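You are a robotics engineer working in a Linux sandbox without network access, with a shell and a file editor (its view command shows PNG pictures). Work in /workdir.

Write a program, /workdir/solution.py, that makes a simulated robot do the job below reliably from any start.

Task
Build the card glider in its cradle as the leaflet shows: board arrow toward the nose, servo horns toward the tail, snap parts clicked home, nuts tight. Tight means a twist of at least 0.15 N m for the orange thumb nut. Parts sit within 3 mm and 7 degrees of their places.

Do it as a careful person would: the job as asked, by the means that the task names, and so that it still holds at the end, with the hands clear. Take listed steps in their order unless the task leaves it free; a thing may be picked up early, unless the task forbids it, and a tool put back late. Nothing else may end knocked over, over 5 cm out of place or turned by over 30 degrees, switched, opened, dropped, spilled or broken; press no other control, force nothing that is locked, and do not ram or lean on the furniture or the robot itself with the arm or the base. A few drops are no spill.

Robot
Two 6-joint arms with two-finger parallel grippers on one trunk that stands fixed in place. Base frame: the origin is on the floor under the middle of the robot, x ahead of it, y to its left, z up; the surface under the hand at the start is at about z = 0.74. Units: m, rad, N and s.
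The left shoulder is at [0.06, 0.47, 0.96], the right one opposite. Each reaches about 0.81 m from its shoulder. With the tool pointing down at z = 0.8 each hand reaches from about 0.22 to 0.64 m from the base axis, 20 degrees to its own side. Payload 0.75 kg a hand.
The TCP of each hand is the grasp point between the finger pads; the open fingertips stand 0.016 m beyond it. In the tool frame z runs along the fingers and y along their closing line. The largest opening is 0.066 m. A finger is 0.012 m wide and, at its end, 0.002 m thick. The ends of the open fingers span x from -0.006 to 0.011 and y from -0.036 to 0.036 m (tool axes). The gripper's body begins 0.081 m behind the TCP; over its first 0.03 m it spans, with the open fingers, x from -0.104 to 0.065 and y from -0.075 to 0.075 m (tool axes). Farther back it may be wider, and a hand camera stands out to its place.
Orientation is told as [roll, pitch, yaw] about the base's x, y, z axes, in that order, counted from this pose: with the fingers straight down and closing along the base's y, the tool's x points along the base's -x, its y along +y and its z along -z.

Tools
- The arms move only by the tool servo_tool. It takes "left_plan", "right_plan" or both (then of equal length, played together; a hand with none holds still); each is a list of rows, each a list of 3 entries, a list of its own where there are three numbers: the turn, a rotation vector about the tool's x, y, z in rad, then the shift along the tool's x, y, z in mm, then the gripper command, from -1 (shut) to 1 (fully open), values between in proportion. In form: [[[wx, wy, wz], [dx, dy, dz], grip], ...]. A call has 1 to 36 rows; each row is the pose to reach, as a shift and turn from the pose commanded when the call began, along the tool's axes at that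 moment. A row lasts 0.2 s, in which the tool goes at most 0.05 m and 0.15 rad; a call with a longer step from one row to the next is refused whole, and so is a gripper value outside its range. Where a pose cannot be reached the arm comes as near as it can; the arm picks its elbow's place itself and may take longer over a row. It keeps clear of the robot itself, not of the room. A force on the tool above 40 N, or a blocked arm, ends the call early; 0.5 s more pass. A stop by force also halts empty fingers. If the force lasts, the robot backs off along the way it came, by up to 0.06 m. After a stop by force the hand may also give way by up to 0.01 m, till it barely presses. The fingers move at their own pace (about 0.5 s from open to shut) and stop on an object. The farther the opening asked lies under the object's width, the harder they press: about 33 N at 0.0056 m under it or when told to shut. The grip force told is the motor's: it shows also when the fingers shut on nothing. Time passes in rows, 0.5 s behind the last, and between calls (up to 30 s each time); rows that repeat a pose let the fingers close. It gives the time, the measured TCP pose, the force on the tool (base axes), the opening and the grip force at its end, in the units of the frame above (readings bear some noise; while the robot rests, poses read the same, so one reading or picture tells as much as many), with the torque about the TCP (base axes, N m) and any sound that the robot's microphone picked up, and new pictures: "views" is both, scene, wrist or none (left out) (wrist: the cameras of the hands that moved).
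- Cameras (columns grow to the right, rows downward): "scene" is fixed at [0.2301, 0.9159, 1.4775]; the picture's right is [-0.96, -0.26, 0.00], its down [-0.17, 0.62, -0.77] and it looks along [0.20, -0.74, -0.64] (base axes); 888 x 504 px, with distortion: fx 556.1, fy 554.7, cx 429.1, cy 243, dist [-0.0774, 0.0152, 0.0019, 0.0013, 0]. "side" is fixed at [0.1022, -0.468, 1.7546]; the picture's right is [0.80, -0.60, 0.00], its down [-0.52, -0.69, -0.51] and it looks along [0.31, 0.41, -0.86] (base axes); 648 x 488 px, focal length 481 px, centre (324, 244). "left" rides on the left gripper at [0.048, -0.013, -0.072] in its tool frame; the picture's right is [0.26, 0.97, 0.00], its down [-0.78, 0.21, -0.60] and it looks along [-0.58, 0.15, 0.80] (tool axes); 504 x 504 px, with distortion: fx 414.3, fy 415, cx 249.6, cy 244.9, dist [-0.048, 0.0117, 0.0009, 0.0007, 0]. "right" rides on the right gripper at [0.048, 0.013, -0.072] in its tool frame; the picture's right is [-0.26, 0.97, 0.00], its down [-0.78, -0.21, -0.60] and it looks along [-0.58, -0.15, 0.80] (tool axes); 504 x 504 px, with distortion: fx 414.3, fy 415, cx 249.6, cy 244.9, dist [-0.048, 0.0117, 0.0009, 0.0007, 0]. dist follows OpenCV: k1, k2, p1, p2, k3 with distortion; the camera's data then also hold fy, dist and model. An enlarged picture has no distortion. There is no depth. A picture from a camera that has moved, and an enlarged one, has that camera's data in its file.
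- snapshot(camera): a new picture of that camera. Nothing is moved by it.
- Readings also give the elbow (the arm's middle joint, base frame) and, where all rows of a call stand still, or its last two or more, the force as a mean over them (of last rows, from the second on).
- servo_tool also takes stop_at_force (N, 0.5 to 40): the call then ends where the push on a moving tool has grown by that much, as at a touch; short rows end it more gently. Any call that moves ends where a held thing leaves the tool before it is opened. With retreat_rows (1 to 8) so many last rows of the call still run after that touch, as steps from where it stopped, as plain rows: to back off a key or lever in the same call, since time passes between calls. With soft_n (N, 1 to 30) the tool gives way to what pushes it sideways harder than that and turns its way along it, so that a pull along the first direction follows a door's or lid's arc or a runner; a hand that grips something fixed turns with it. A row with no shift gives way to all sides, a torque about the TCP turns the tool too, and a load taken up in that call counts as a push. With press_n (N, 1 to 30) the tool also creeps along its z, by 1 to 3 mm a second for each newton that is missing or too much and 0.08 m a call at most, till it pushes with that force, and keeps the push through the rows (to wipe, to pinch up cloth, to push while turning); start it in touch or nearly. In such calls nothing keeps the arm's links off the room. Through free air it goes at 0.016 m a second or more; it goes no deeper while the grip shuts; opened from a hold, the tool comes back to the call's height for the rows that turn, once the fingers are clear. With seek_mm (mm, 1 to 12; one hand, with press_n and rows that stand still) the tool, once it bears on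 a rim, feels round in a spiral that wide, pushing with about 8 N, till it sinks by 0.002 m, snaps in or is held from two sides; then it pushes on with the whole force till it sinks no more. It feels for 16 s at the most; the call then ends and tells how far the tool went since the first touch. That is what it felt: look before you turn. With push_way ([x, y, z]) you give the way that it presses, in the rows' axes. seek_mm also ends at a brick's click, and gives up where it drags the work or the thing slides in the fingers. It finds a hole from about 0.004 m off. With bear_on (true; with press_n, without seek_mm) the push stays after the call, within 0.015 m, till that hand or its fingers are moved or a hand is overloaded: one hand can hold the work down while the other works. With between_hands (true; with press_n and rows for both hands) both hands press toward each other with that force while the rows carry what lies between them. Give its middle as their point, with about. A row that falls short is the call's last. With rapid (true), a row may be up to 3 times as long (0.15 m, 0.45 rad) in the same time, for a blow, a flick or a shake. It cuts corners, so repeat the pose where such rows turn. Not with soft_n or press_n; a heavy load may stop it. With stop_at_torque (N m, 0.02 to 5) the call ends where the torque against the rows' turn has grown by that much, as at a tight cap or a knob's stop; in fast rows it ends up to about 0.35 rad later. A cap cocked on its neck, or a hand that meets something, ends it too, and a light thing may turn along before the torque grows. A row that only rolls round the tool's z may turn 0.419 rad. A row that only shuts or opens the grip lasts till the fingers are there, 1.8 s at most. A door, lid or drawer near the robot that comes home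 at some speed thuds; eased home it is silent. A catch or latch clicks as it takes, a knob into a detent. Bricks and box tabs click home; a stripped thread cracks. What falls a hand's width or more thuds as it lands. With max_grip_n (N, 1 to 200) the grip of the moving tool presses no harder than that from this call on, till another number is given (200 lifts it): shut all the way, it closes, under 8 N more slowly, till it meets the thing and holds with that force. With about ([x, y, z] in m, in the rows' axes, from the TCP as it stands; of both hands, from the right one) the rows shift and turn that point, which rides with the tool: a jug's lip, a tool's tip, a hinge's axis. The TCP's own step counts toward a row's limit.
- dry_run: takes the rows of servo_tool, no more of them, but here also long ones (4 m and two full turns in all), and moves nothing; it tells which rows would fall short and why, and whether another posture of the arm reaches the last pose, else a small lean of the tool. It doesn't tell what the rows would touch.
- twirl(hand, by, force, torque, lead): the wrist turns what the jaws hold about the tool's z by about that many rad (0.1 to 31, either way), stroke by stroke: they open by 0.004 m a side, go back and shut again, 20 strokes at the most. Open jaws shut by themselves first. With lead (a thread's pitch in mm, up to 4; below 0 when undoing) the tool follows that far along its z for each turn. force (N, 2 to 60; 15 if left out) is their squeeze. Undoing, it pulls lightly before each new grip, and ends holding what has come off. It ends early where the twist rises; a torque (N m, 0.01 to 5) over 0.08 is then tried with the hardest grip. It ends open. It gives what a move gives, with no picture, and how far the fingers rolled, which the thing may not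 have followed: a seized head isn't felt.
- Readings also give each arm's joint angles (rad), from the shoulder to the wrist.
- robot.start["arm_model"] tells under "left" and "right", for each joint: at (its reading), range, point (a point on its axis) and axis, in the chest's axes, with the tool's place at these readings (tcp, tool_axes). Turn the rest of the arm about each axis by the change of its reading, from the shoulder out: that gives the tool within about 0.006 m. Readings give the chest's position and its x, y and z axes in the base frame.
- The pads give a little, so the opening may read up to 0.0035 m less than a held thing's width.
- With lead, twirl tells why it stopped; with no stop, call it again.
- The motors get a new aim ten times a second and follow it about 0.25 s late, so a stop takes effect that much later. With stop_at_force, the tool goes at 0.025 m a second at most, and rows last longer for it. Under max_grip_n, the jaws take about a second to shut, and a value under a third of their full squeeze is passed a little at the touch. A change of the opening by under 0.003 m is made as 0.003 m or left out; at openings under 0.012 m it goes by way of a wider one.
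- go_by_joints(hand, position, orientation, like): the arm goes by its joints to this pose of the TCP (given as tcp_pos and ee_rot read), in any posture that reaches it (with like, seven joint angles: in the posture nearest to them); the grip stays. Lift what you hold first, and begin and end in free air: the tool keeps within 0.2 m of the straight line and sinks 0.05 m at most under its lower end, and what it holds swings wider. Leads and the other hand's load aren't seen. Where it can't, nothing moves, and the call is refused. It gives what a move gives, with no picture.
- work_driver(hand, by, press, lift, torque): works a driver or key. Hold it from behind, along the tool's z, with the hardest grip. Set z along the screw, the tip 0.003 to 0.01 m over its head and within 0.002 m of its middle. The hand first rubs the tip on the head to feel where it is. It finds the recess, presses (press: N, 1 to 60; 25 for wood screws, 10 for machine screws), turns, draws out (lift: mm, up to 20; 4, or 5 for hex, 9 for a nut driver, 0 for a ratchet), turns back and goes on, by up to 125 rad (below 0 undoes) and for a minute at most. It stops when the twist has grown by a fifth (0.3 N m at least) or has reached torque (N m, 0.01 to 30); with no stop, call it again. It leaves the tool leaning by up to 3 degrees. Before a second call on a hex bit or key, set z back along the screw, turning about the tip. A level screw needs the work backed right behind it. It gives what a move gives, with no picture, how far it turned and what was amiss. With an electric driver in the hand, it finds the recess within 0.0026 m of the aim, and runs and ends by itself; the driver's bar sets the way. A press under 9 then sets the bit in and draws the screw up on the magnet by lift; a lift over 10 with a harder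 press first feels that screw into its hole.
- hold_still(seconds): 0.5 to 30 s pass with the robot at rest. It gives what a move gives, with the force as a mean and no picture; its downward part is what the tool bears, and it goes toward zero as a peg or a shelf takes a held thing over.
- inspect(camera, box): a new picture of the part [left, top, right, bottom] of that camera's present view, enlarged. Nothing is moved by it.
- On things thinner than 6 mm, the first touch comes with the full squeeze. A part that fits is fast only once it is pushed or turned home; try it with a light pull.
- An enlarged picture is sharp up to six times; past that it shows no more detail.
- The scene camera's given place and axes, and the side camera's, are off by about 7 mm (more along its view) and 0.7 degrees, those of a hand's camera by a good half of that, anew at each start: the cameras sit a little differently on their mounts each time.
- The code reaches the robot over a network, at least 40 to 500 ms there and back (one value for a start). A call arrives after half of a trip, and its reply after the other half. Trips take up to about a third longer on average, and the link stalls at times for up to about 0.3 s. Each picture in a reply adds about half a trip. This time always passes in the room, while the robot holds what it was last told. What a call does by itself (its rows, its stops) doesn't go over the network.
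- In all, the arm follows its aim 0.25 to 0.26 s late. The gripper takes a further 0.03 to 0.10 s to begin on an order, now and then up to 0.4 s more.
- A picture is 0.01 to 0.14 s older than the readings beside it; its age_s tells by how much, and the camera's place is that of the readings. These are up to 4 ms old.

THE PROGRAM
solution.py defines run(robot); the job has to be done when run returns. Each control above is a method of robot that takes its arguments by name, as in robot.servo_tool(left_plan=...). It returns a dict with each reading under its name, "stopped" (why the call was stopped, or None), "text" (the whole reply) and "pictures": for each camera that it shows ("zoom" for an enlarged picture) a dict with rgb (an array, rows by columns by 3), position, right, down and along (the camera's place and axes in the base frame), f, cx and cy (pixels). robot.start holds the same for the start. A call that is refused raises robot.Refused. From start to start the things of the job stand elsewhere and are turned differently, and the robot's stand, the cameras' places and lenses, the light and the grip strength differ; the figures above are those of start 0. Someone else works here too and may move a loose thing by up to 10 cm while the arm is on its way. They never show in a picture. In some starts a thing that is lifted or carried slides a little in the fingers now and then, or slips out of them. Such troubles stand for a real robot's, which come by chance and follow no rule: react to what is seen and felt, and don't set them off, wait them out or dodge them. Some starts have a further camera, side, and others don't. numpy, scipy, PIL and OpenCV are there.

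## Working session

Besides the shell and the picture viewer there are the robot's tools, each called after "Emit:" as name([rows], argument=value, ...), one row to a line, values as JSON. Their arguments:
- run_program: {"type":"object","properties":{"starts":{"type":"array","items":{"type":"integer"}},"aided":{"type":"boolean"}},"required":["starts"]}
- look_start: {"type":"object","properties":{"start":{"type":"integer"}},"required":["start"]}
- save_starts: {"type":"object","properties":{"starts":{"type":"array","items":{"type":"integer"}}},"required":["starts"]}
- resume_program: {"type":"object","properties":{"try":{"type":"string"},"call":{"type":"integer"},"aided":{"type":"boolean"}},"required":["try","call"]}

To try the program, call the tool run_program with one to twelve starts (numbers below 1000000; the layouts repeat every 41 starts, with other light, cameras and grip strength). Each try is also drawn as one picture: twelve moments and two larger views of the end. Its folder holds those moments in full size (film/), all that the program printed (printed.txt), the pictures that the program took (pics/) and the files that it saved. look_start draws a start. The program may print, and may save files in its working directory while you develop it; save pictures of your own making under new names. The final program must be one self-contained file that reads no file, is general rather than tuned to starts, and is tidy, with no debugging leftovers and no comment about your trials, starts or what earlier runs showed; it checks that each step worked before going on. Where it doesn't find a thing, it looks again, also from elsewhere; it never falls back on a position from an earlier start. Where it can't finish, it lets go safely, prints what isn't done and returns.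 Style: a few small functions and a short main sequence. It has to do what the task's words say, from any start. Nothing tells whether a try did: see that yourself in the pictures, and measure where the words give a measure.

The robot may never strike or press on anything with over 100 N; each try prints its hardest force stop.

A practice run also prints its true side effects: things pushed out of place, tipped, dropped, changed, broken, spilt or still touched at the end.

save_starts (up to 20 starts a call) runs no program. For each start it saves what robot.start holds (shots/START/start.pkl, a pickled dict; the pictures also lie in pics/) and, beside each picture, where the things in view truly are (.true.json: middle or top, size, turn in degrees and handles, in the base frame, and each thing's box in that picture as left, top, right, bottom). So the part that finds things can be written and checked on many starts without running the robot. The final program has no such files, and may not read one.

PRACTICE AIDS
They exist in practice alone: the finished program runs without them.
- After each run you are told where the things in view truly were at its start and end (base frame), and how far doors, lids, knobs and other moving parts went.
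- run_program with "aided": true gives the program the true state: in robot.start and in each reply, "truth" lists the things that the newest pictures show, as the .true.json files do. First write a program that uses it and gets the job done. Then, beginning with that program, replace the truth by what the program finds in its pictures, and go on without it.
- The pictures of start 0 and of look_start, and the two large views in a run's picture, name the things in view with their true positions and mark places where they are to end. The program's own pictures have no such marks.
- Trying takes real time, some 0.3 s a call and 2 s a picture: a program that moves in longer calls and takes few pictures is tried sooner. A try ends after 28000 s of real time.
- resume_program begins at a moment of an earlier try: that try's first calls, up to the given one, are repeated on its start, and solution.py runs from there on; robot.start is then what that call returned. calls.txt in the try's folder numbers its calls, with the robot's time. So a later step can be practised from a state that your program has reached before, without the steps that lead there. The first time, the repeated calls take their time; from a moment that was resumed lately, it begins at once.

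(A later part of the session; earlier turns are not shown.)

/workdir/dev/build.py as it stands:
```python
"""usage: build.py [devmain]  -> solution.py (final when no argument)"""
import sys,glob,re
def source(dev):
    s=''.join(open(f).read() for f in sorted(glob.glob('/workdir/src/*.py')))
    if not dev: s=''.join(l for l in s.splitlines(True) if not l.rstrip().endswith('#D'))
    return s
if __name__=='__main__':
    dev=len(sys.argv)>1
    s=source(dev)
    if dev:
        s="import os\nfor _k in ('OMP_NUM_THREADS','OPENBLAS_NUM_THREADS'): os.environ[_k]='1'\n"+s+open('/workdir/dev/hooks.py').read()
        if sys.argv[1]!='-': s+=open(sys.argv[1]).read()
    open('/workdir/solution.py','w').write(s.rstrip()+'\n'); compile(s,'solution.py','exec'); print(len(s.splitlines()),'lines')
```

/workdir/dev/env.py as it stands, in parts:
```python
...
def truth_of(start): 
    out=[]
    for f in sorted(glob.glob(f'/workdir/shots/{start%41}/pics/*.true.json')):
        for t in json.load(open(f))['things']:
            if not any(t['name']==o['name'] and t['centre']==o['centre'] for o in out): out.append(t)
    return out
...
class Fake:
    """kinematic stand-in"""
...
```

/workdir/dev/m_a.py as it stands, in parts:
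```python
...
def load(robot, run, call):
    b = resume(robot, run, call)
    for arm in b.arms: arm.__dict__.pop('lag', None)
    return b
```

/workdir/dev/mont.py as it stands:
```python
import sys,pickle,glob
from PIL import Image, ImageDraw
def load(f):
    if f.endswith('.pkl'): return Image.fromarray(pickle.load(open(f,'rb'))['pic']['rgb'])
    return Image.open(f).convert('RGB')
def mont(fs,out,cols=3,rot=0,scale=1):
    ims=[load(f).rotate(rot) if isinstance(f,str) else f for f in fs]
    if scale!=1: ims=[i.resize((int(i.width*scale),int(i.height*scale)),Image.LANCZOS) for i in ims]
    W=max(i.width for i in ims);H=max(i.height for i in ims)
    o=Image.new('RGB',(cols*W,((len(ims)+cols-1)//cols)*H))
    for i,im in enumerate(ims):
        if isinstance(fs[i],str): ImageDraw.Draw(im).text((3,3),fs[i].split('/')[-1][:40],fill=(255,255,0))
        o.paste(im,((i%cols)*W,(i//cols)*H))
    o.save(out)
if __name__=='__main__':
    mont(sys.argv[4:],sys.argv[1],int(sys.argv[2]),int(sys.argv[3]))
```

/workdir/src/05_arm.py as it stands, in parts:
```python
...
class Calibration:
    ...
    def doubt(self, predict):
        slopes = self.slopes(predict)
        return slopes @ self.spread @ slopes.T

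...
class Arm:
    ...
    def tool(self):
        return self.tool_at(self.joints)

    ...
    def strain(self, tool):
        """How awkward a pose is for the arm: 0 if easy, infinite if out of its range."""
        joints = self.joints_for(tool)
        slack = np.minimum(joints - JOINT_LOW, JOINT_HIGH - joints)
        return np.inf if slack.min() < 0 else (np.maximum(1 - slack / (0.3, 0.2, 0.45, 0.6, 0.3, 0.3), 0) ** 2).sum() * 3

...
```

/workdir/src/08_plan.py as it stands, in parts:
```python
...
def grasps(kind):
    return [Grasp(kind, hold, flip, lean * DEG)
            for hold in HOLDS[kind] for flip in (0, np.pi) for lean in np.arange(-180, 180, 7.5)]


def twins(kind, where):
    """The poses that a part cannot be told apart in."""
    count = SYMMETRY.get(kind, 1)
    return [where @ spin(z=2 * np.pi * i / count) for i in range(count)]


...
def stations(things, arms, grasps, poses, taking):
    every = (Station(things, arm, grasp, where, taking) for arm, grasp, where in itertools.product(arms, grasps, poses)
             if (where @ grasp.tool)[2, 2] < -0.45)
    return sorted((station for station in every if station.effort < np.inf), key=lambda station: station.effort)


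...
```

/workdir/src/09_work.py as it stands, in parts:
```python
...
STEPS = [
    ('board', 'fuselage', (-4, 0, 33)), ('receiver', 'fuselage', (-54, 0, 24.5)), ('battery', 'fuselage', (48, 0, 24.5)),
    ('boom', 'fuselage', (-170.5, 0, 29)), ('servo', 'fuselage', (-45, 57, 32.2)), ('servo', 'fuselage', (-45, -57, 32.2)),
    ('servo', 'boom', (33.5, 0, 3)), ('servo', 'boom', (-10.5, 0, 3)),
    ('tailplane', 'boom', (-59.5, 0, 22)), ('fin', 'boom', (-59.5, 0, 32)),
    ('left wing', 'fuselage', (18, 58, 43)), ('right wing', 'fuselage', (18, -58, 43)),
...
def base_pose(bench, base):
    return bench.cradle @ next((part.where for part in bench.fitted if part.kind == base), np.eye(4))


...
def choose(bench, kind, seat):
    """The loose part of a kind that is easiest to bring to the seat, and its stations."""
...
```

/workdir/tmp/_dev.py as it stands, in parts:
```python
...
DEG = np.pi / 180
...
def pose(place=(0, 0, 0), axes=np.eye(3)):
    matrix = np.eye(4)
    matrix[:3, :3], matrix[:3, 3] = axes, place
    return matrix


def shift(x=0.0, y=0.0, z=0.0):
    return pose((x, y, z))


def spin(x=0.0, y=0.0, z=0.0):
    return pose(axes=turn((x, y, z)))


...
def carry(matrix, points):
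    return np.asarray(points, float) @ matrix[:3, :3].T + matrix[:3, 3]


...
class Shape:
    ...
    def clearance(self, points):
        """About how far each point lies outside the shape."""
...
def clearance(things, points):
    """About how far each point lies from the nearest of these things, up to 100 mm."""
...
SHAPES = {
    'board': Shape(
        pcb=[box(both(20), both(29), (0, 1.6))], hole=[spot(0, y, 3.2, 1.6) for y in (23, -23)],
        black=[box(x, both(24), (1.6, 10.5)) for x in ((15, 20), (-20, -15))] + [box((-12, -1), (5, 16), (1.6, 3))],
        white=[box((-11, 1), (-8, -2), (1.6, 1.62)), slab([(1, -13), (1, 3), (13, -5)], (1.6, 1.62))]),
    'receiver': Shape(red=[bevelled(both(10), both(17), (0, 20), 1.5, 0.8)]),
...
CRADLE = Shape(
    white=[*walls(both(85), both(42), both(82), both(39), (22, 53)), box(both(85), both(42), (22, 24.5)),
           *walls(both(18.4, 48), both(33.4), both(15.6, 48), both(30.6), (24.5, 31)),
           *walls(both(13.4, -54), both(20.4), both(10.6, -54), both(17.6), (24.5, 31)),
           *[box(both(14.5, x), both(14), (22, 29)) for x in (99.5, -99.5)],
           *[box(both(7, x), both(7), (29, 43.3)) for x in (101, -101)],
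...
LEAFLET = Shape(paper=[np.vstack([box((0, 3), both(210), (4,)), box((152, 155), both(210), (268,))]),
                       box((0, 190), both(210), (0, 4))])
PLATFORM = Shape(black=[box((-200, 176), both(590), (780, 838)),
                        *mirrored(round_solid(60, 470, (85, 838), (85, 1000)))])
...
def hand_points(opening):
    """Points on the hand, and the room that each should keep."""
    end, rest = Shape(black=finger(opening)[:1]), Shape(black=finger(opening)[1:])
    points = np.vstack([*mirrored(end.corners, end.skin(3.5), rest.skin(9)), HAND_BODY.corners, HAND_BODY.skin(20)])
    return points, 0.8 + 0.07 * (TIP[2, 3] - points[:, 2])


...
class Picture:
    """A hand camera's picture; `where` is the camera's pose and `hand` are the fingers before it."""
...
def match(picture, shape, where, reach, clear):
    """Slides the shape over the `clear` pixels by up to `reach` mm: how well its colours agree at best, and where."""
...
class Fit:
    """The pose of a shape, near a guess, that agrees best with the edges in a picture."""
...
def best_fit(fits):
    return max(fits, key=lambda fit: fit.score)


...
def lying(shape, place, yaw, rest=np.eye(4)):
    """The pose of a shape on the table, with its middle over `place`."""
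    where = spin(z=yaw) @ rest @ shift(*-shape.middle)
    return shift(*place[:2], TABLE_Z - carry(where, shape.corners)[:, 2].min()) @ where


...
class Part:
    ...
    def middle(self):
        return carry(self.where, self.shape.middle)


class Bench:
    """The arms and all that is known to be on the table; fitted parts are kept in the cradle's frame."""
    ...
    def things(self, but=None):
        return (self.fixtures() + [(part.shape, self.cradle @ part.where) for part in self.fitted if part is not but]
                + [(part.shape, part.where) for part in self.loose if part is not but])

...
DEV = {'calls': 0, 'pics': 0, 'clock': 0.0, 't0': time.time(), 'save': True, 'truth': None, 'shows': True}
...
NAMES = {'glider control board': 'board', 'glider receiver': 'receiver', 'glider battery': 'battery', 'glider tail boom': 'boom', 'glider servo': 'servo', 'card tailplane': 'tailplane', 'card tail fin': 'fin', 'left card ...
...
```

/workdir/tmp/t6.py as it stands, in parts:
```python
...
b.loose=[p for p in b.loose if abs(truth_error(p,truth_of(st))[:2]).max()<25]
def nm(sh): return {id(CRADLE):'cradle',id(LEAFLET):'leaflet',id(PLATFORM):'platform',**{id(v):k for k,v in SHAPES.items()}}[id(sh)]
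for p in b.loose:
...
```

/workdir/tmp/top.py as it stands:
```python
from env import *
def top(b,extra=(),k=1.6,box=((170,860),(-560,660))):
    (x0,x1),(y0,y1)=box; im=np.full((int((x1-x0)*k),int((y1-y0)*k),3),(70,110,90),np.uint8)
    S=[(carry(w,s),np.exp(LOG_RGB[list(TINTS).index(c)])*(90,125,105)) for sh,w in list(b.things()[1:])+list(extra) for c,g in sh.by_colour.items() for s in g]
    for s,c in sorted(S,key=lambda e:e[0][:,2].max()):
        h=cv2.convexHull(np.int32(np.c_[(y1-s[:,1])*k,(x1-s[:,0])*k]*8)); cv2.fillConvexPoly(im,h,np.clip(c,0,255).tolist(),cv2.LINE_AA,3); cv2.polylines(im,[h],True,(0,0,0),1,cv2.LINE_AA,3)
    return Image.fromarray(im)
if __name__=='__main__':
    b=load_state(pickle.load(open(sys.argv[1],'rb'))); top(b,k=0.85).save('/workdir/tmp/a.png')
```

View /workdir/tmp/a.png

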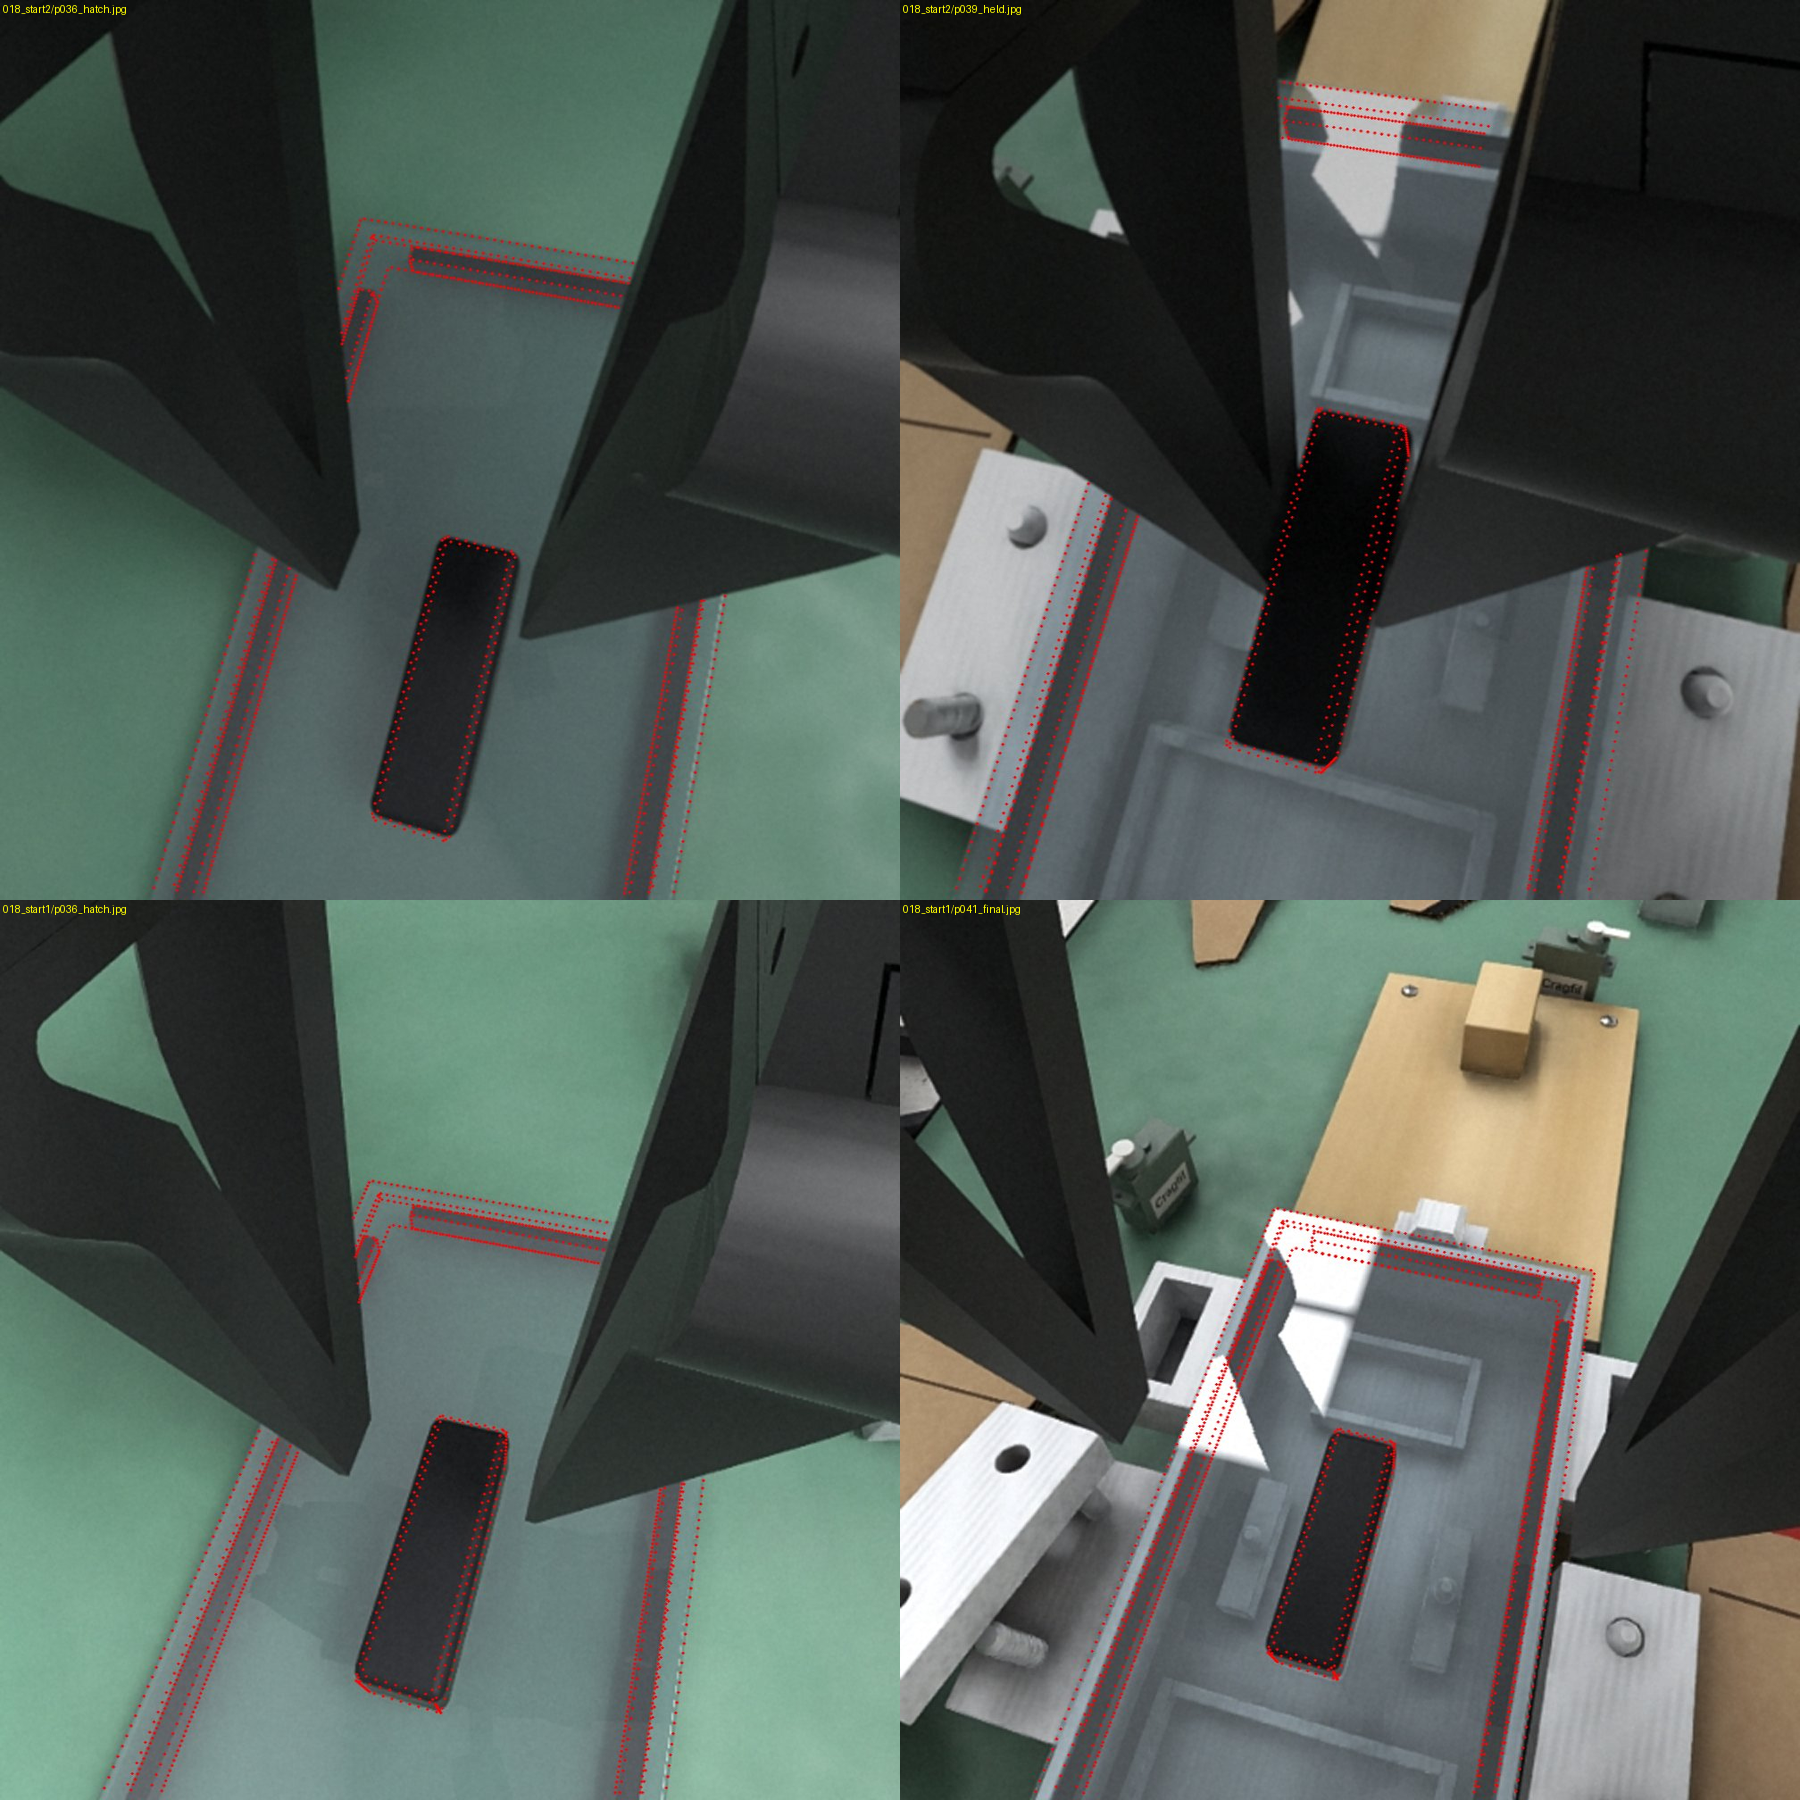

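```bash
cd /workdir && dev/py - <<'E'
import json,glob
print(json.dumps(json.load(open(glob.glob('/workdir/shots/4/pics/*scene.true.json')[0]))['things'][:3])[:900])
for s in (0,3,4,8):
  for t in json.load(open(glob.glob(f'/workdir/shots/{s}/pics/*scene.true.json')[0]))['things']:
    if 'boom' in t['name'] or 'fin' in t['name']: print(s,{k:v for k,v in t.items() if k!='box'})
E
cat > tmp/cr.py <<'E'
from env import *
DEV['shows']=False; DEV['save']=False
out={}
for st in range(40):
    r=Fake(st); b=Bench(r); d=r.start['pictures']['scene']; arm=b.arms[0]
    p=Picture(d,arm); p.where=pose(1000*np.array(d['position']),Rotation.from_matrix(np.array([d['right'],d['down'],d['along']]).T).as_matrix()); p.eye=p.where[:3,3]; p.hand=[]
    gs=sorted([match(p,CRADLE,shift(435,10,740)@spin(z=(-90+y)*DEG),120,p.clear) for y in (-4,0,4)],key=lambda g:-g[0])
    f=best_fit(Fit(p,CRADLE,w,doubt((6,6,0.5),(0.3,0.3,3)),[],(14,6,4)) for _,w in gs)
    out[st]=(f.where[0,3],f.where[1,3],np.arctan2(f.where[1,0],f.where[0,0])); print(st,'%.2f %.2f'%(gs[0][0],f.score),np.round(out[st][:2]),round(out[st][2]/DEG,1),flush=True)
pickle.dump(out,open('/workdir/tmp/cradles.pkl','wb'))
E
timeout 500 dev/py tmp/cr.py | paste - - - -
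```

```text
[{"name": "glider battery", "centre": [0.324, -0.44, 0.751], "size": [0.03, 0.06, 0.022], "yaw": -160.0, "tilt": 0, "foot_top_z": [0.74, 0.762], "box": [236, 326, 272, 368]}, {"name": "glider receiver", "centre": [0.515, -0.287, 0.75], "size": [0.02, 0.034, 0.02], "yaw": 6.0, "tilt": 0, "foot_top_z": [0.74, 0.76], "box": [396, 326, 419, 352]}, {"name": "card tailplane", "centre": [0.334, 0.452, 0.745], "size": [0.056, 0.15, 0.01], "yaw": 31.0, "tilt": 0, "foot_top_z": [0.74, 0.75], "box": [516, 73, 540, 109]}]
0 {'name': 'glider tail boom', 'centre': [0.41, 0.332, 0.754], 'size': [0.169, 0.028, 0.044], 'yaw': -2.0, 'tilt': 90, 'foot_top_z': [0.74, 0.768]}
0 {'name': 'card tail fin', 'centre': [0.489, 0.471, 0.746], 'size': [0.048, 0.018, 0.072], 'yaw': 136.0, 'tilt': 97, 'foot_top_z': [0.733, 0.76]}
3 {'name': 'glider tail boom', 'centre': [0.524, 0.444, 0.754], 'size': [0.169, 0.028, 0.044], 'yaw': 133.0, 'tilt': 90, 'foot_top_z': [0.74, 0.768]}
3 {'name': 'card tail fin', 'centre': [0.261, 0.382, 0.745], 'size': [0.048, 0.018, 0.072], 'yaw': -71.0, 'tilt': 99, 'foot_top_z': [0.731, 0.76]}
4 {'name': 'glider tail boom', 'centre': [0.472, 0.395, 0.754], 'size': [0.169, 0.028, 0.044], 'yaw': -85.0, 'tilt': 90, 'foot_top_z': [0.74, 0.768]}
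4 {'name': 'card tail fin', 'centre': [0.285, 0.213, 0.746], 'size': [0.048, 0.018, 0.072], 'yaw': 84.0, 'tilt': 97, 'foot_top_z': [0.733, 0.76]}
8 {'name': 'glider tail boom', 'centre': [0.724, 0.464, 0.754], 'size': [0.169, 0.028, 0.044], 'yaw': -125.0, 'tilt': 90, 'foot_top_z': [0.74, 0.768]}
8 {'name': 'card tail fin', 'centre': [0.309, 0.14, 0.746], 'size': [0.048, 0.018, 0.072], 'yaw': -90.0, 'tilt': 97, 'foot_top_z': [0.733, 0.76]}
0 0.73 0.46 [451.  84.] -89.7	1 0.76 0.56 [400.   6.] -89.7	2 0.62 0.49 [419. -61.] -90.1	3 0.71 0.64 [463.  40.] -89.7
4 0.73 0.61 [457. -34.] -89.8	5 0.50 0.39 [419.  -6.] -90.9	6 0.78 0.56 [455.   3.] -89.2	7 0.72 0.57 [457.  51.] -89.7
8 0.51 0.43 [468.  54.] -90.5	9 0.71 0.50 [455.  89.] -90.1	10 0.62 0.58 [403. -92.] -90.1	11 0.76 0.52 [407.  45.] -89.8
12 0.69 0.57 [460. -34.] -90.2	13 0.76 0.53 [399.  32.] -90.1	14 0.74 0.52 [458.  68.] -90.2	15 0.72 0.54 [473.   8.] -89.2
16 0.73 0.58 [400.  -5.] -89.9	17 0.69 0.64 [451. -50.] -89.6	18 0.75 0.60 [418.  20.] -89.7	19 0.61 0.58 [400. 107.] -90.4
20 0.49 0.33 [461. -40.] -90.0	21 0.48 0.35 [434. 135.] -90.1	22 0.43 0.23 [466. 155.] -89.1	23 0.61 0.56 [411. 206.] -89.4
24 0.39 0.20 [474.  59.] -89.4	25 0.71 0.54 [467.  52.] -89.6	26 0.72 0.56 [468.  44.] -89.6	27 0.67 0.56 [454.  61.] -90.0
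28 0.70 0.56 [410. 110.] -90.2	29 0.70 0.63 [449.  76.] -90.1	30 0.71 0.59 [405. 111.] -90.6	31 0.67 0.59 [464. -56.] -89.8
32 0.55 0.50 [453.  74.] -89.8	33 0.63 0.49 [420. 108.] -90.4	34 0.49 0.34 [393.  96.] -90.3	35 0.73 0.48 [477.  51.] -90.7
36 0.70 0.55 [411. 103.] -89.9	37 0.67 0.50 [473. 138.] -90.1	38 0.74 0.59 [457. 110.] -90.6	39 0.66 0.57 [399.  16.] -89.4
```

```bash
cd /workdir && grep -h ' leaflet ' runs/018_start*/log.txt | cut -c16-; cat > tmp/cr2.py <<'E'
from env import *
DEV['shows']=False; DEV['save']=False
out={}
for st in range(40):
    r=Fake(st); b=Bench(r); d=r.start['pictures']['scene']; arm=b.arms[0]
    p=Picture(d,arm); p.where=pose(1000*np.array(d['position']),Rotation.from_matrix(np.array([d['right'],d['down'],d['along']]).T).as_matrix()); p.eye=p.where[:3,3]; p.hand=[]
    gs=sorted([match(p,LEAFLET,shift(660,60,740)@spin(z=y*DEG),200,p.clear) for y in range(-15,16,5)],key=lambda g:-g[0])
    f=best_fit(Fit(p,LEAFLET,w,doubt((12,12,1),(0.3,0.3,3)),[],(20,8,4)) for _,w in gs[:3])
    out[st]=(f.where[0,3],f.where[1,3],np.arctan2(f.where[1,0],f.where[0,0])); print(st,'%.2f %.2f'%(gs[0][0],f.score),np.round(out[st][:2]),round(out[st][2]/DEG,1),flush=True)
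pickle.dump(out,open('/workdir/tmp/leaflets.pkl','wb'))
E
timeout 500 dev/py tmp/cr2.py | paste - - - -
```

```text
s leaflet 0.70 373 [623.83 60.04 739.56 | 0.54 -0.04 5.40]
s leaflet 0.76 333 [669.71 90.82 738.17 | 0.40 0.36 -1.86]
s leaflet 0.76 344 [684.80 39.06 738.38 | 0.38 0.16 4.40]
s leaflet 0.57 343 [687.95 58.11 738.15 | 0.23 0.46 2.88]
s leaflet 0.62 369 [690.81 0.51 737.17 | 0.16 0.57 3.71]
s leaflet 0.73 360 [696.75 9.34 736.01 | 0.60 0.64 -1.99]
s leaflet 0.71 383 [685.76 -10.95 736.36 | -0.24 0.46 -1.45]
s leaflet 0.76 358 [732.55 51.91 735.98 | 0.50 0.76 -3.33]
s leaflet 0.74 329 [690.18 85.12 738.14 | 0.49 0.22 9.05]
0 0.67 0.47 [665. 152.] -2.7	1 0.78 0.76 [599.  45.] 6.3	2 0.55 0.46 [650.  61.] -0.7	3 0.77 0.70 [674.  14.] 5.2
4 0.79 0.62 [687.   3.] 3.8	5 0.54 0.49 [676. -13.] 0.2	6 0.84 0.68 [679. -23.] -2.3	7 0.66 0.64 [709.  58.] -1.7
8 0.71 0.81 [687.  76.] 9.3	9 0.63 0.68 [684. 145.] 5.2	10 0.65 0.50 [642. -73.] 0.6	11 0.63 0.74 [670.  59.] 1.0
12 0.68 0.75 [695.  14.] -0.1	13 0.64 0.60 [645.  90.] -2.3	14 0.64 0.59 [710. 106.] 1.6	15 0.63 0.57 [734.  32.] 1.5
16 0.57 0.45 [583.  82.] 2.6	17 0.65 0.59 [699.   8.] 5.1	18 0.66 0.67 [608.  77.] 1.3	19 0.64 0.61 [646. 125.] -4.1
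20 0.58 0.59 [715. -15.] 1.1	21 0.67 0.77 [650.  87.] -0.8	22 0.68 0.71 [712. 258.] 0.7	23 0.57 0.23 [591. 373.] -0.5
24 0.65 0.75 [725.  87.] 5.0	25 0.65 0.70 [714.  14.] 2.8	26 0.65 0.74 [704.  64.] -0.6	27 0.65 0.71 [695.  64.] 1.3
28 0.84 0.68 [662.  88.] 1.2	29 0.65 0.72 [682.  31.] 6.5	30 0.79 0.68 [668. 152.] -3.1	31 0.65 0.43 [ 701. -147.] 0.1
32 0.66 0.78 [700. 151.] 5.8	33 0.58 0.51 [614. 143.] -0.4	34 0.66 0.57 [628. 157.] 2.8	35 0.68 0.65 [709.  22.] -3.7
36 0.65 0.62 [635. 112.] -7.7	37 0.63 0.70 [739. 174.] 2.2	38 0.66 0.72 [688. 191.] -10.0	39 0.64 0.63 [631.  44.] 1.3
```

```bash
cd /workdir && cat >> dev/env.py <<'E'
def truth_bench(st,sign=1):
    b=Bench(Fake(st)); c=pickle.load(open('/workdir/tmp/cradles.pkl','rb'))[st]; l=pickle.load(open('/workdir/tmp/leaflets.pkl','rb'))[st]
    if st==23: l=(c[0]+230,c[1]+20,0)
    b.calibration.state[:3]=c; b.cradle_found=True; b.leaflet=shift(l[0],l[1],740)@spin(z=l[2])
    for t in truth_of(st):
        k=NAMES.get(t['name'])
        if k and not any(p.kind==k and norm(p.middle[:2]-1000*np.array(t['centre'][:2]))<5 for p in b.loose):
            roll=t['tilt']*sign if t['tilt']>45 else 0
            b.loose.append(Part(k,lying(SHAPES[k],1000*np.array(t['centre']),t['yaw']*DEG,spin(x=roll*DEG))))
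    return b
E
cat > tmp/t9.py <<'E'
from env import *
DEV['shows']=False
def desc(s): return '| %s w%d o%d c%.1f l%.0f'%(s.arm.side[0],s.grasp.width,s.opening,s.cost,np.arccos(-s.tool[2,2])/DEG)
for st in range(int(sys.argv[1]),int(sys.argv[2])):
    b=truth_bench(st,1 if st%2 else -1); out=[]; t0=time.time()
    for kind,base,at in STEPS:
        seat=base_pose(b,base)@shift(*at); t=time.time()
        try: p,m=choose(b,kind,seat)
        except Trouble:
            ps=[p for p in b.loose if p.kind==kind]
            if not ps: out.append(f'{kind}: missing'); b.fitted.append(Part(kind,inv(b.cradle)@seat)); continue
            p,m=ps[0],None
        if not m: out.append(f'{kind}: NONE {p.middle.round()}')
        elif max(s.cost for s in m)>6: out.append(f'{kind}: '+' '.join(map(desc,m)))
        elif len(m)>2: out.append(f'{kind}:r')
        b.loose.remove(p); p.where=inv(b.cradle)@seat; b.fitted.append(p)
    print(st,'%.0fs'%(time.time()-t0),'; '.join(out),flush=True)
E
(timeout 560 dev/py tmp/t9.py 0 20 > tmp/o1.txt 2>&1 & timeout 560 dev/py tmp/t9.py 20 40 > tmp/o2.txt 2>&1; wait); cat tmp/o1.txt tmp/o2.txt
```

```text
0 43s board: NONE [326. 106. 745.]; boom:r; servo:r; fin: NONE [489. 471. 746.]; left wing:r
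1 7s fin: NONE [271. 310. 746.]
2 51s board: NONE [585.  73. 745.]
3 17s boom: NONE [524. 444. 754.]; fin: NONE [261. 382. 747.]; left wing:r
4 29s board:r; boom: NONE [472. 395. 754.]; fin: NONE [285. 213. 746.]; left wing:r
5 16s board: NONE [622. -55. 745.]; fin: NONE [352. 299. 746.]; left wing:r
6 18s boom: NONE [471. 355. 754.]; fin:r; left wing:r
7 41s board: NONE [638. 171. 745.]; receiver: NONE [622.  26. 750.]; battery: | r w60 o66 c1.4 l37 | r w60 o66 c1.1 l37 | r w30 o44 c0.7 l30 | r w30 o34 c6.4 l30; fin: NONE [538. 309. 750.]; left wing: NONE [ 457. -188.  745.]; nose: NONE [606. -59. 752.]
8 21s board:r; receiver:r; battery:r; boom: NONE [724. 464. 754.]; fin: NONE [309. 140. 746.]; left wing: NONE [ 510. -151.  745.]
9 47s battery:r; fin: | l w44 o58 c7.2 l52 | l w44 o58 c1.7 l45 | l w18 o32 c0.0 l8 | l w18 o32 c0.0 l8; left wing: | r w60 o66 c1.7 l37 | r w60 o66 c12.2 l37 | l w60 o66 c0.2 l15 | l w60 o66 c0.4 l15
10 31s board: NONE [ 587. -127.  745.]; servo:r; fin: NONE [317. 138. 746.]; hatch:r
11 9s boom: NONE [620. 360. 754.]
12 14s board:r; receiver: NONE [571.  16. 750.]; boom: NONE [641. 116. 754.]; fin: NONE [309. 135. 746.]; left wing:r
13 13s board: NONE [540.  51. 745.]; battery: NONE [594. -29. 751.]; boom:r; fin: NONE [473. 285. 750.]; nose: NONE [ 693. -228.  752.]
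14 28s receiver:r; boom:r; fin: NONE [503. 441. 746.]; left wing:r
15 22s receiver: NONE [621. -95. 750.]; boom: NONE [688. 353. 754.]; fin: NONE [308. 350. 746.]; left wing:r
16 106s fin: NONE [305. 458. 746.]; left wing:r; nut: NONE [302. -48. 749.]
17 33s boom:r; fin: NONE [287. 364. 746.]
18 10s fin: NONE [252. 212. 746.]; left wing:r
20 11s board:r; servo: NONE [631.  74. 758.]; fin: NONE [443. 493. 746.]
21 17s battery:r; servo: | l w13 o18 c6.7 l0 | l w13 o27 c0.1 l0; fin: NONE [253. 353. 746.]; left wing: NONE [530. -28. 745.]
22 20s board: NONE [628. 193. 745.]; receiver:r; battery:r; fin: NONE [348. 645. 746.]; left wing: NONE [693. -86. 745.]; right wing:r
23 21s battery:r; fin: NONE [244. 474. 746.]; left wing:r
24 14s fin: NONE [387. 300. 749.]; left wing:r
25 43s fin:r; left wing: NONE [581. -87. 745.]; right wing:r
26 36s receiver: | l w20 o34 c8.4 l38 | l w20 o34 c1.1 l38 | l w20 o34 c0.0 l0 | l w20 o24 c0.0 l0; boom:r; fin:r; left wing: NONE [ 552. -160.  745.]
27 26s board:r; receiver: NONE [575.   9. 750.]; fin: | l w44 o58 c7.0 l52 | l w44 o58 c1.7 l45 | l w18 o32 c0.0 l8 | l w18 o32 c0.0 l8; left wing:r; nose:r
28 19s boom:r; fin: NONE [224. 447. 746.]; left wing: NONE [546. -38. 745.]
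29 83s board: NONE [608. 109. 745.]; boom: NONE [525. 543. 754.]; fin: NONE [304. 482. 746.]; left wing: NONE [ 559. -146.  745.]; nut: NONE [285.  77. 749.]
30 38s board: NONE [325. 202. 745.]; boom:r; fin: NONE [212. 350. 747.]; left wing:r; right wing:r
31 37s board: NONE [ 649. -131.  745.]; receiver: NONE [620.  -8. 750.]; servo:r; fin:r; hatch:r
32 24s board: NONE [619. 107. 745.]; boom:r; fin: NONE [448. 341. 750.]; left wing:r; nose: NONE [ 651. -140.  752.]
33 77s receiver:r; battery:r; boom:r; fin: NONE [225. 278. 746.]; left wing: NONE [506. -54. 745.]; nose:r
34 47s servo:r; fin: NONE [360. 377. 750.]; left wing: NONE [ 496. -175.  745.]
35 19s board: NONE [619. 147. 745.]; fin: NONE [309. 539. 746.]; left wing:r
```

```bash
cd /workdir && cat > tmp/t10.py <<'E'
from env import *
from top import top
DEV['shows']=False
def nm(sh): return {id(CRADLE):'cradle',id(LEAFLET):'leaflet',id(PLATFORM):'platform',**{id(v):k for k,v in SHAPES.items()}}[id(sh)]
def upto(st,kind):
    b=truth_bench(st,1 if st%2 else -1)
    for k,base,at in STEPS:
        seat=base_pose(b,base)@shift(*at)
        if k==kind: return b,seat
        ps=[p for p in b.loose if p.kind==k]
        if ps: b.loose.remove(ps[0])
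        b.fitted.append(Part(k,inv(b.cradle)@seat))
def why(s):
    o=min(s.grasp.width+6,66); pts,mg=hand_points(round(o)); w=carry(s.tool,pts); c=[(clearance([t],w)-mg) for t in s.things]; i=np.argmin([x.min() for x in c])
    return '%s w%d lean %.0f eff %.1f above %.1f %s %.1f at %s table %.1f'%(s.arm.side[0],s.grasp.width,np.arccos(-s.tool[2,2])/DEG,s.effort,s.arm.strain(s.above),nm(s.things[i][0]),c[i].min(),pts[c[i].argmin()].round(),(w[:,2]-740-mg).min())
if __name__=='__main__':
  for a in sys.argv[1:]:
    st,kind=a.split(':'); b,seat=upto(int(st),kind.replace('_',' '))
    for p in [p for p in b.loose if p.kind==kind.replace('_',' ')]:
        th=b.things(p); ev=grasps(p.kind)
        S=stations(th,b.arms,ev,twins(p.kind,p.where),True); En=stations(th,b.arms,[g for g in ev if g.fits],twins(p.kind,seat),False)
        ok=[s for s in S if s.cost<np.inf]; oke=[s for s in En if s.cost<np.inf]
        print(a,p.middle.round(),'yaw %.0f'%(np.arctan2(p.where[1,0],p.where[0,0])/DEG),'starts',len(S),len(ok),sum(s.grasp.tool[2,2]<-0.55 for s in ok),'ends',len(En),len(oke))
        if not ok:
            for s in S[:1]+S[len(S)//2:][:1]: print('     ',why(s))
        if not oke:
            for s in En[:2]: print('   E ',why(s))
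E
cd tmp; timeout 500 ../dev/py t10.py 0:board 2:board 5:board 7:board 10:board 13:board 30:board 7:receiver 12:receiver 15:receiver 13:battery 7:nose 13:nose 32:nose 7:left_wing 8:left_wing 21:left_wing 25:left_wing 34:left_wing 16:nut 3:boom 4:boom 6:boom 8:boom 11:boom 12:boom 0:fin 1:fin 3:fin 4:fin 5:fin 7:fin 8:fin
```

```text
0:board [326. 106. 745.] yaw 105 starts 44 0 0 ends 21 15
      l w40 lean 0 eff 0.0 above 0.0 cradle -5.2 at [-15.  27. -22.] table 2.2
      l w40 lean 45 eff 1.7 above 0.0 platform -38.8 at [ -89.  -32. -160.] table 0.9
2:board [585.  73. 745.] yaw 81 starts 9 5 5 ends 32 19
5:board [622. -55. 745.] yaw 95 starts 0 0 0 ends 33 20
7:board [638. 171. 745.] yaw 178 starts 0 0 0 ends 23 13
10:board [ 587. -127.  745.] yaw -28 starts 12 0 0 ends 25 18
      r w40 lean 23 eff 0.7 above 0.0 cradle -8.9 at [  2. -40. -19.] table 2.2
      r w40 lean 45 eff 2.7 above 0.7 cradle -7.3 at [ -7.  40. -19.] table 2.2
13:board [540.  51. 745.] yaw 92 starts 12 0 0 ends 36 23
      l w40 lean 37 eff 1.6 above 0.0 cradle -9.5 at [11. 28.  2.] table 2.2
      l w40 lean 53 eff 2.9 above 0.2 cradle -10.3 at [ 38. -26. -76.] table -4.0
30:board [325. 202. 745.] yaw -22 starts 34 0 0 ends 26 20
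      l w40 lean 0 eff 0.0 above 0.0 cradle -5.2 at [ 18. -43. -29.] table 2.2
      l w40 lean 30 eff 0.7 above 0.0 cradle -4.2 at [ -8.  40. -22.] table 2.2
7:receiver [622.  26. 750.] yaw -25 starts 4 0 0 ends 100 58
      l w34 lean 45 eff 6.7 above inf cradle -15.6 at [-106.   32.  -98.] table 6.4
      l w34 lean 45 eff 6.9 above 3.0 cradle -9.9 at [ 68.  26. -92.] table 7.7
12:receiver [571.  16. 750.] yaw -89 starts 0 0 0 ends 114 54
15:receiver [621. -95. 750.] yaw 77 starts 0 0 0 ends 88 46
13:battery [594. -29. 751.] yaw 30 starts 6 0 0 ends 136 42
      r w60 lean 38 eff 3.5 above 1.2 cradle -5.4 at [ 13.  50. -19.] table 8.2
      r w60 lean 37 eff 3.6 above 1.6 cradle -6.0 at [ -7. -53. -26.] table 8.2
7:nose [606. -59. 752.] yaw 136 starts 0 0 0 ends 29 17
13:nose [ 693. -228.  752.] yaw -49 starts 0 0 0 ends 33 17
32:nose [ 651. -140.  752.] yaw -92 starts 0 0 0 ends 29 15
7:left_wing [ 457. -188.  745.] yaw -104 starts 52 40 40 ends 14 6
8:left_wing [ 510. -151.  745.] yaw -111 starts 42 35 35 ends 12 6
21:left_wing [530. -28. 745.] yaw -167 starts 23 0 0 ends 19 14
      l w60 lean 30 eff 0.8 above 0.0 servo -11.3 at [-106.  -16.  -98.] table 1.7
      l w60 lean 53 eff 3.5 above 1.2 battery -16.9 at [ 25. -48. -59.] table -4.5
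25:left_wing [581. -87. 745.] yaw 130 starts 1 1 1 ends 12 6
34:left_wing [ 496. -175.  745.] yaw -111 starts 46 37 37 ends 20 14
16:nut [ 461. -237.  749.] yaw 129 starts 422 338 338 ends 358 296
16:nut [302. -48. 749.] yaw 130 starts 682 0 0 ends 358 296
      r w24 lean 0 eff 0.0 above 0.0 right wing -6.6 at [ 16. -33. -22.] table 7.2
      l w24 lean 0 eff 0.9 above 0.9 right wing -4.8 at [ 16. -33. -22.] table 7.2
3:boom [524. 444. 754.] yaw 133 starts 24 18 0 ends 50 44
4:boom [472. 395. 754.] yaw -85 starts 9 8 0 ends 59 35
6:boom [471. 355. 754.] yaw -148 starts 28 23 0 ends 55 40
8:boom [724. 464. 754.] yaw -125 starts 0 0 0 ends 52 45
11:boom [620. 360. 754.] yaw 178 starts 0 0 0 ends 67 46
12:boom [641. 116. 754.] yaw -87 starts 9 7 0 ends 57 35
0:fin [489. 471. 746.] yaw 136 starts 25 21 1 ends 54 51
1:fin [271. 310. 746.] yaw 25 starts 15 8 0 ends 62 59
3:fin [261. 382. 747.] yaw -71 starts 18 15 0 ends 57 53
4:fin [285. 213. 746.] yaw 84 starts 27 11 0 ends 52 52
5:fin [352. 299. 746.] yaw 3 starts 33 20 0 ends 60 57
7:fin [538. 309. 750.] yaw -75 starts 18 9 0 ends 58 54
8:fin [309. 140. 746.] yaw -90 starts 34 12 0 ends 54 51
```

```bash
cd /workdir/tmp && cat > t11.py <<'E'
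from env import *
from top import top
ims=[top(truth_bench(int(s),1 if int(s)%2 else -1),k=0.72) for s in sys.argv[1:]]
mont(ims,'/workdir/tmp/a.png',2)
E
timeout 200 ../dev/py t11.py 0 7 12 13 5 21
```

```text
(no output)
```

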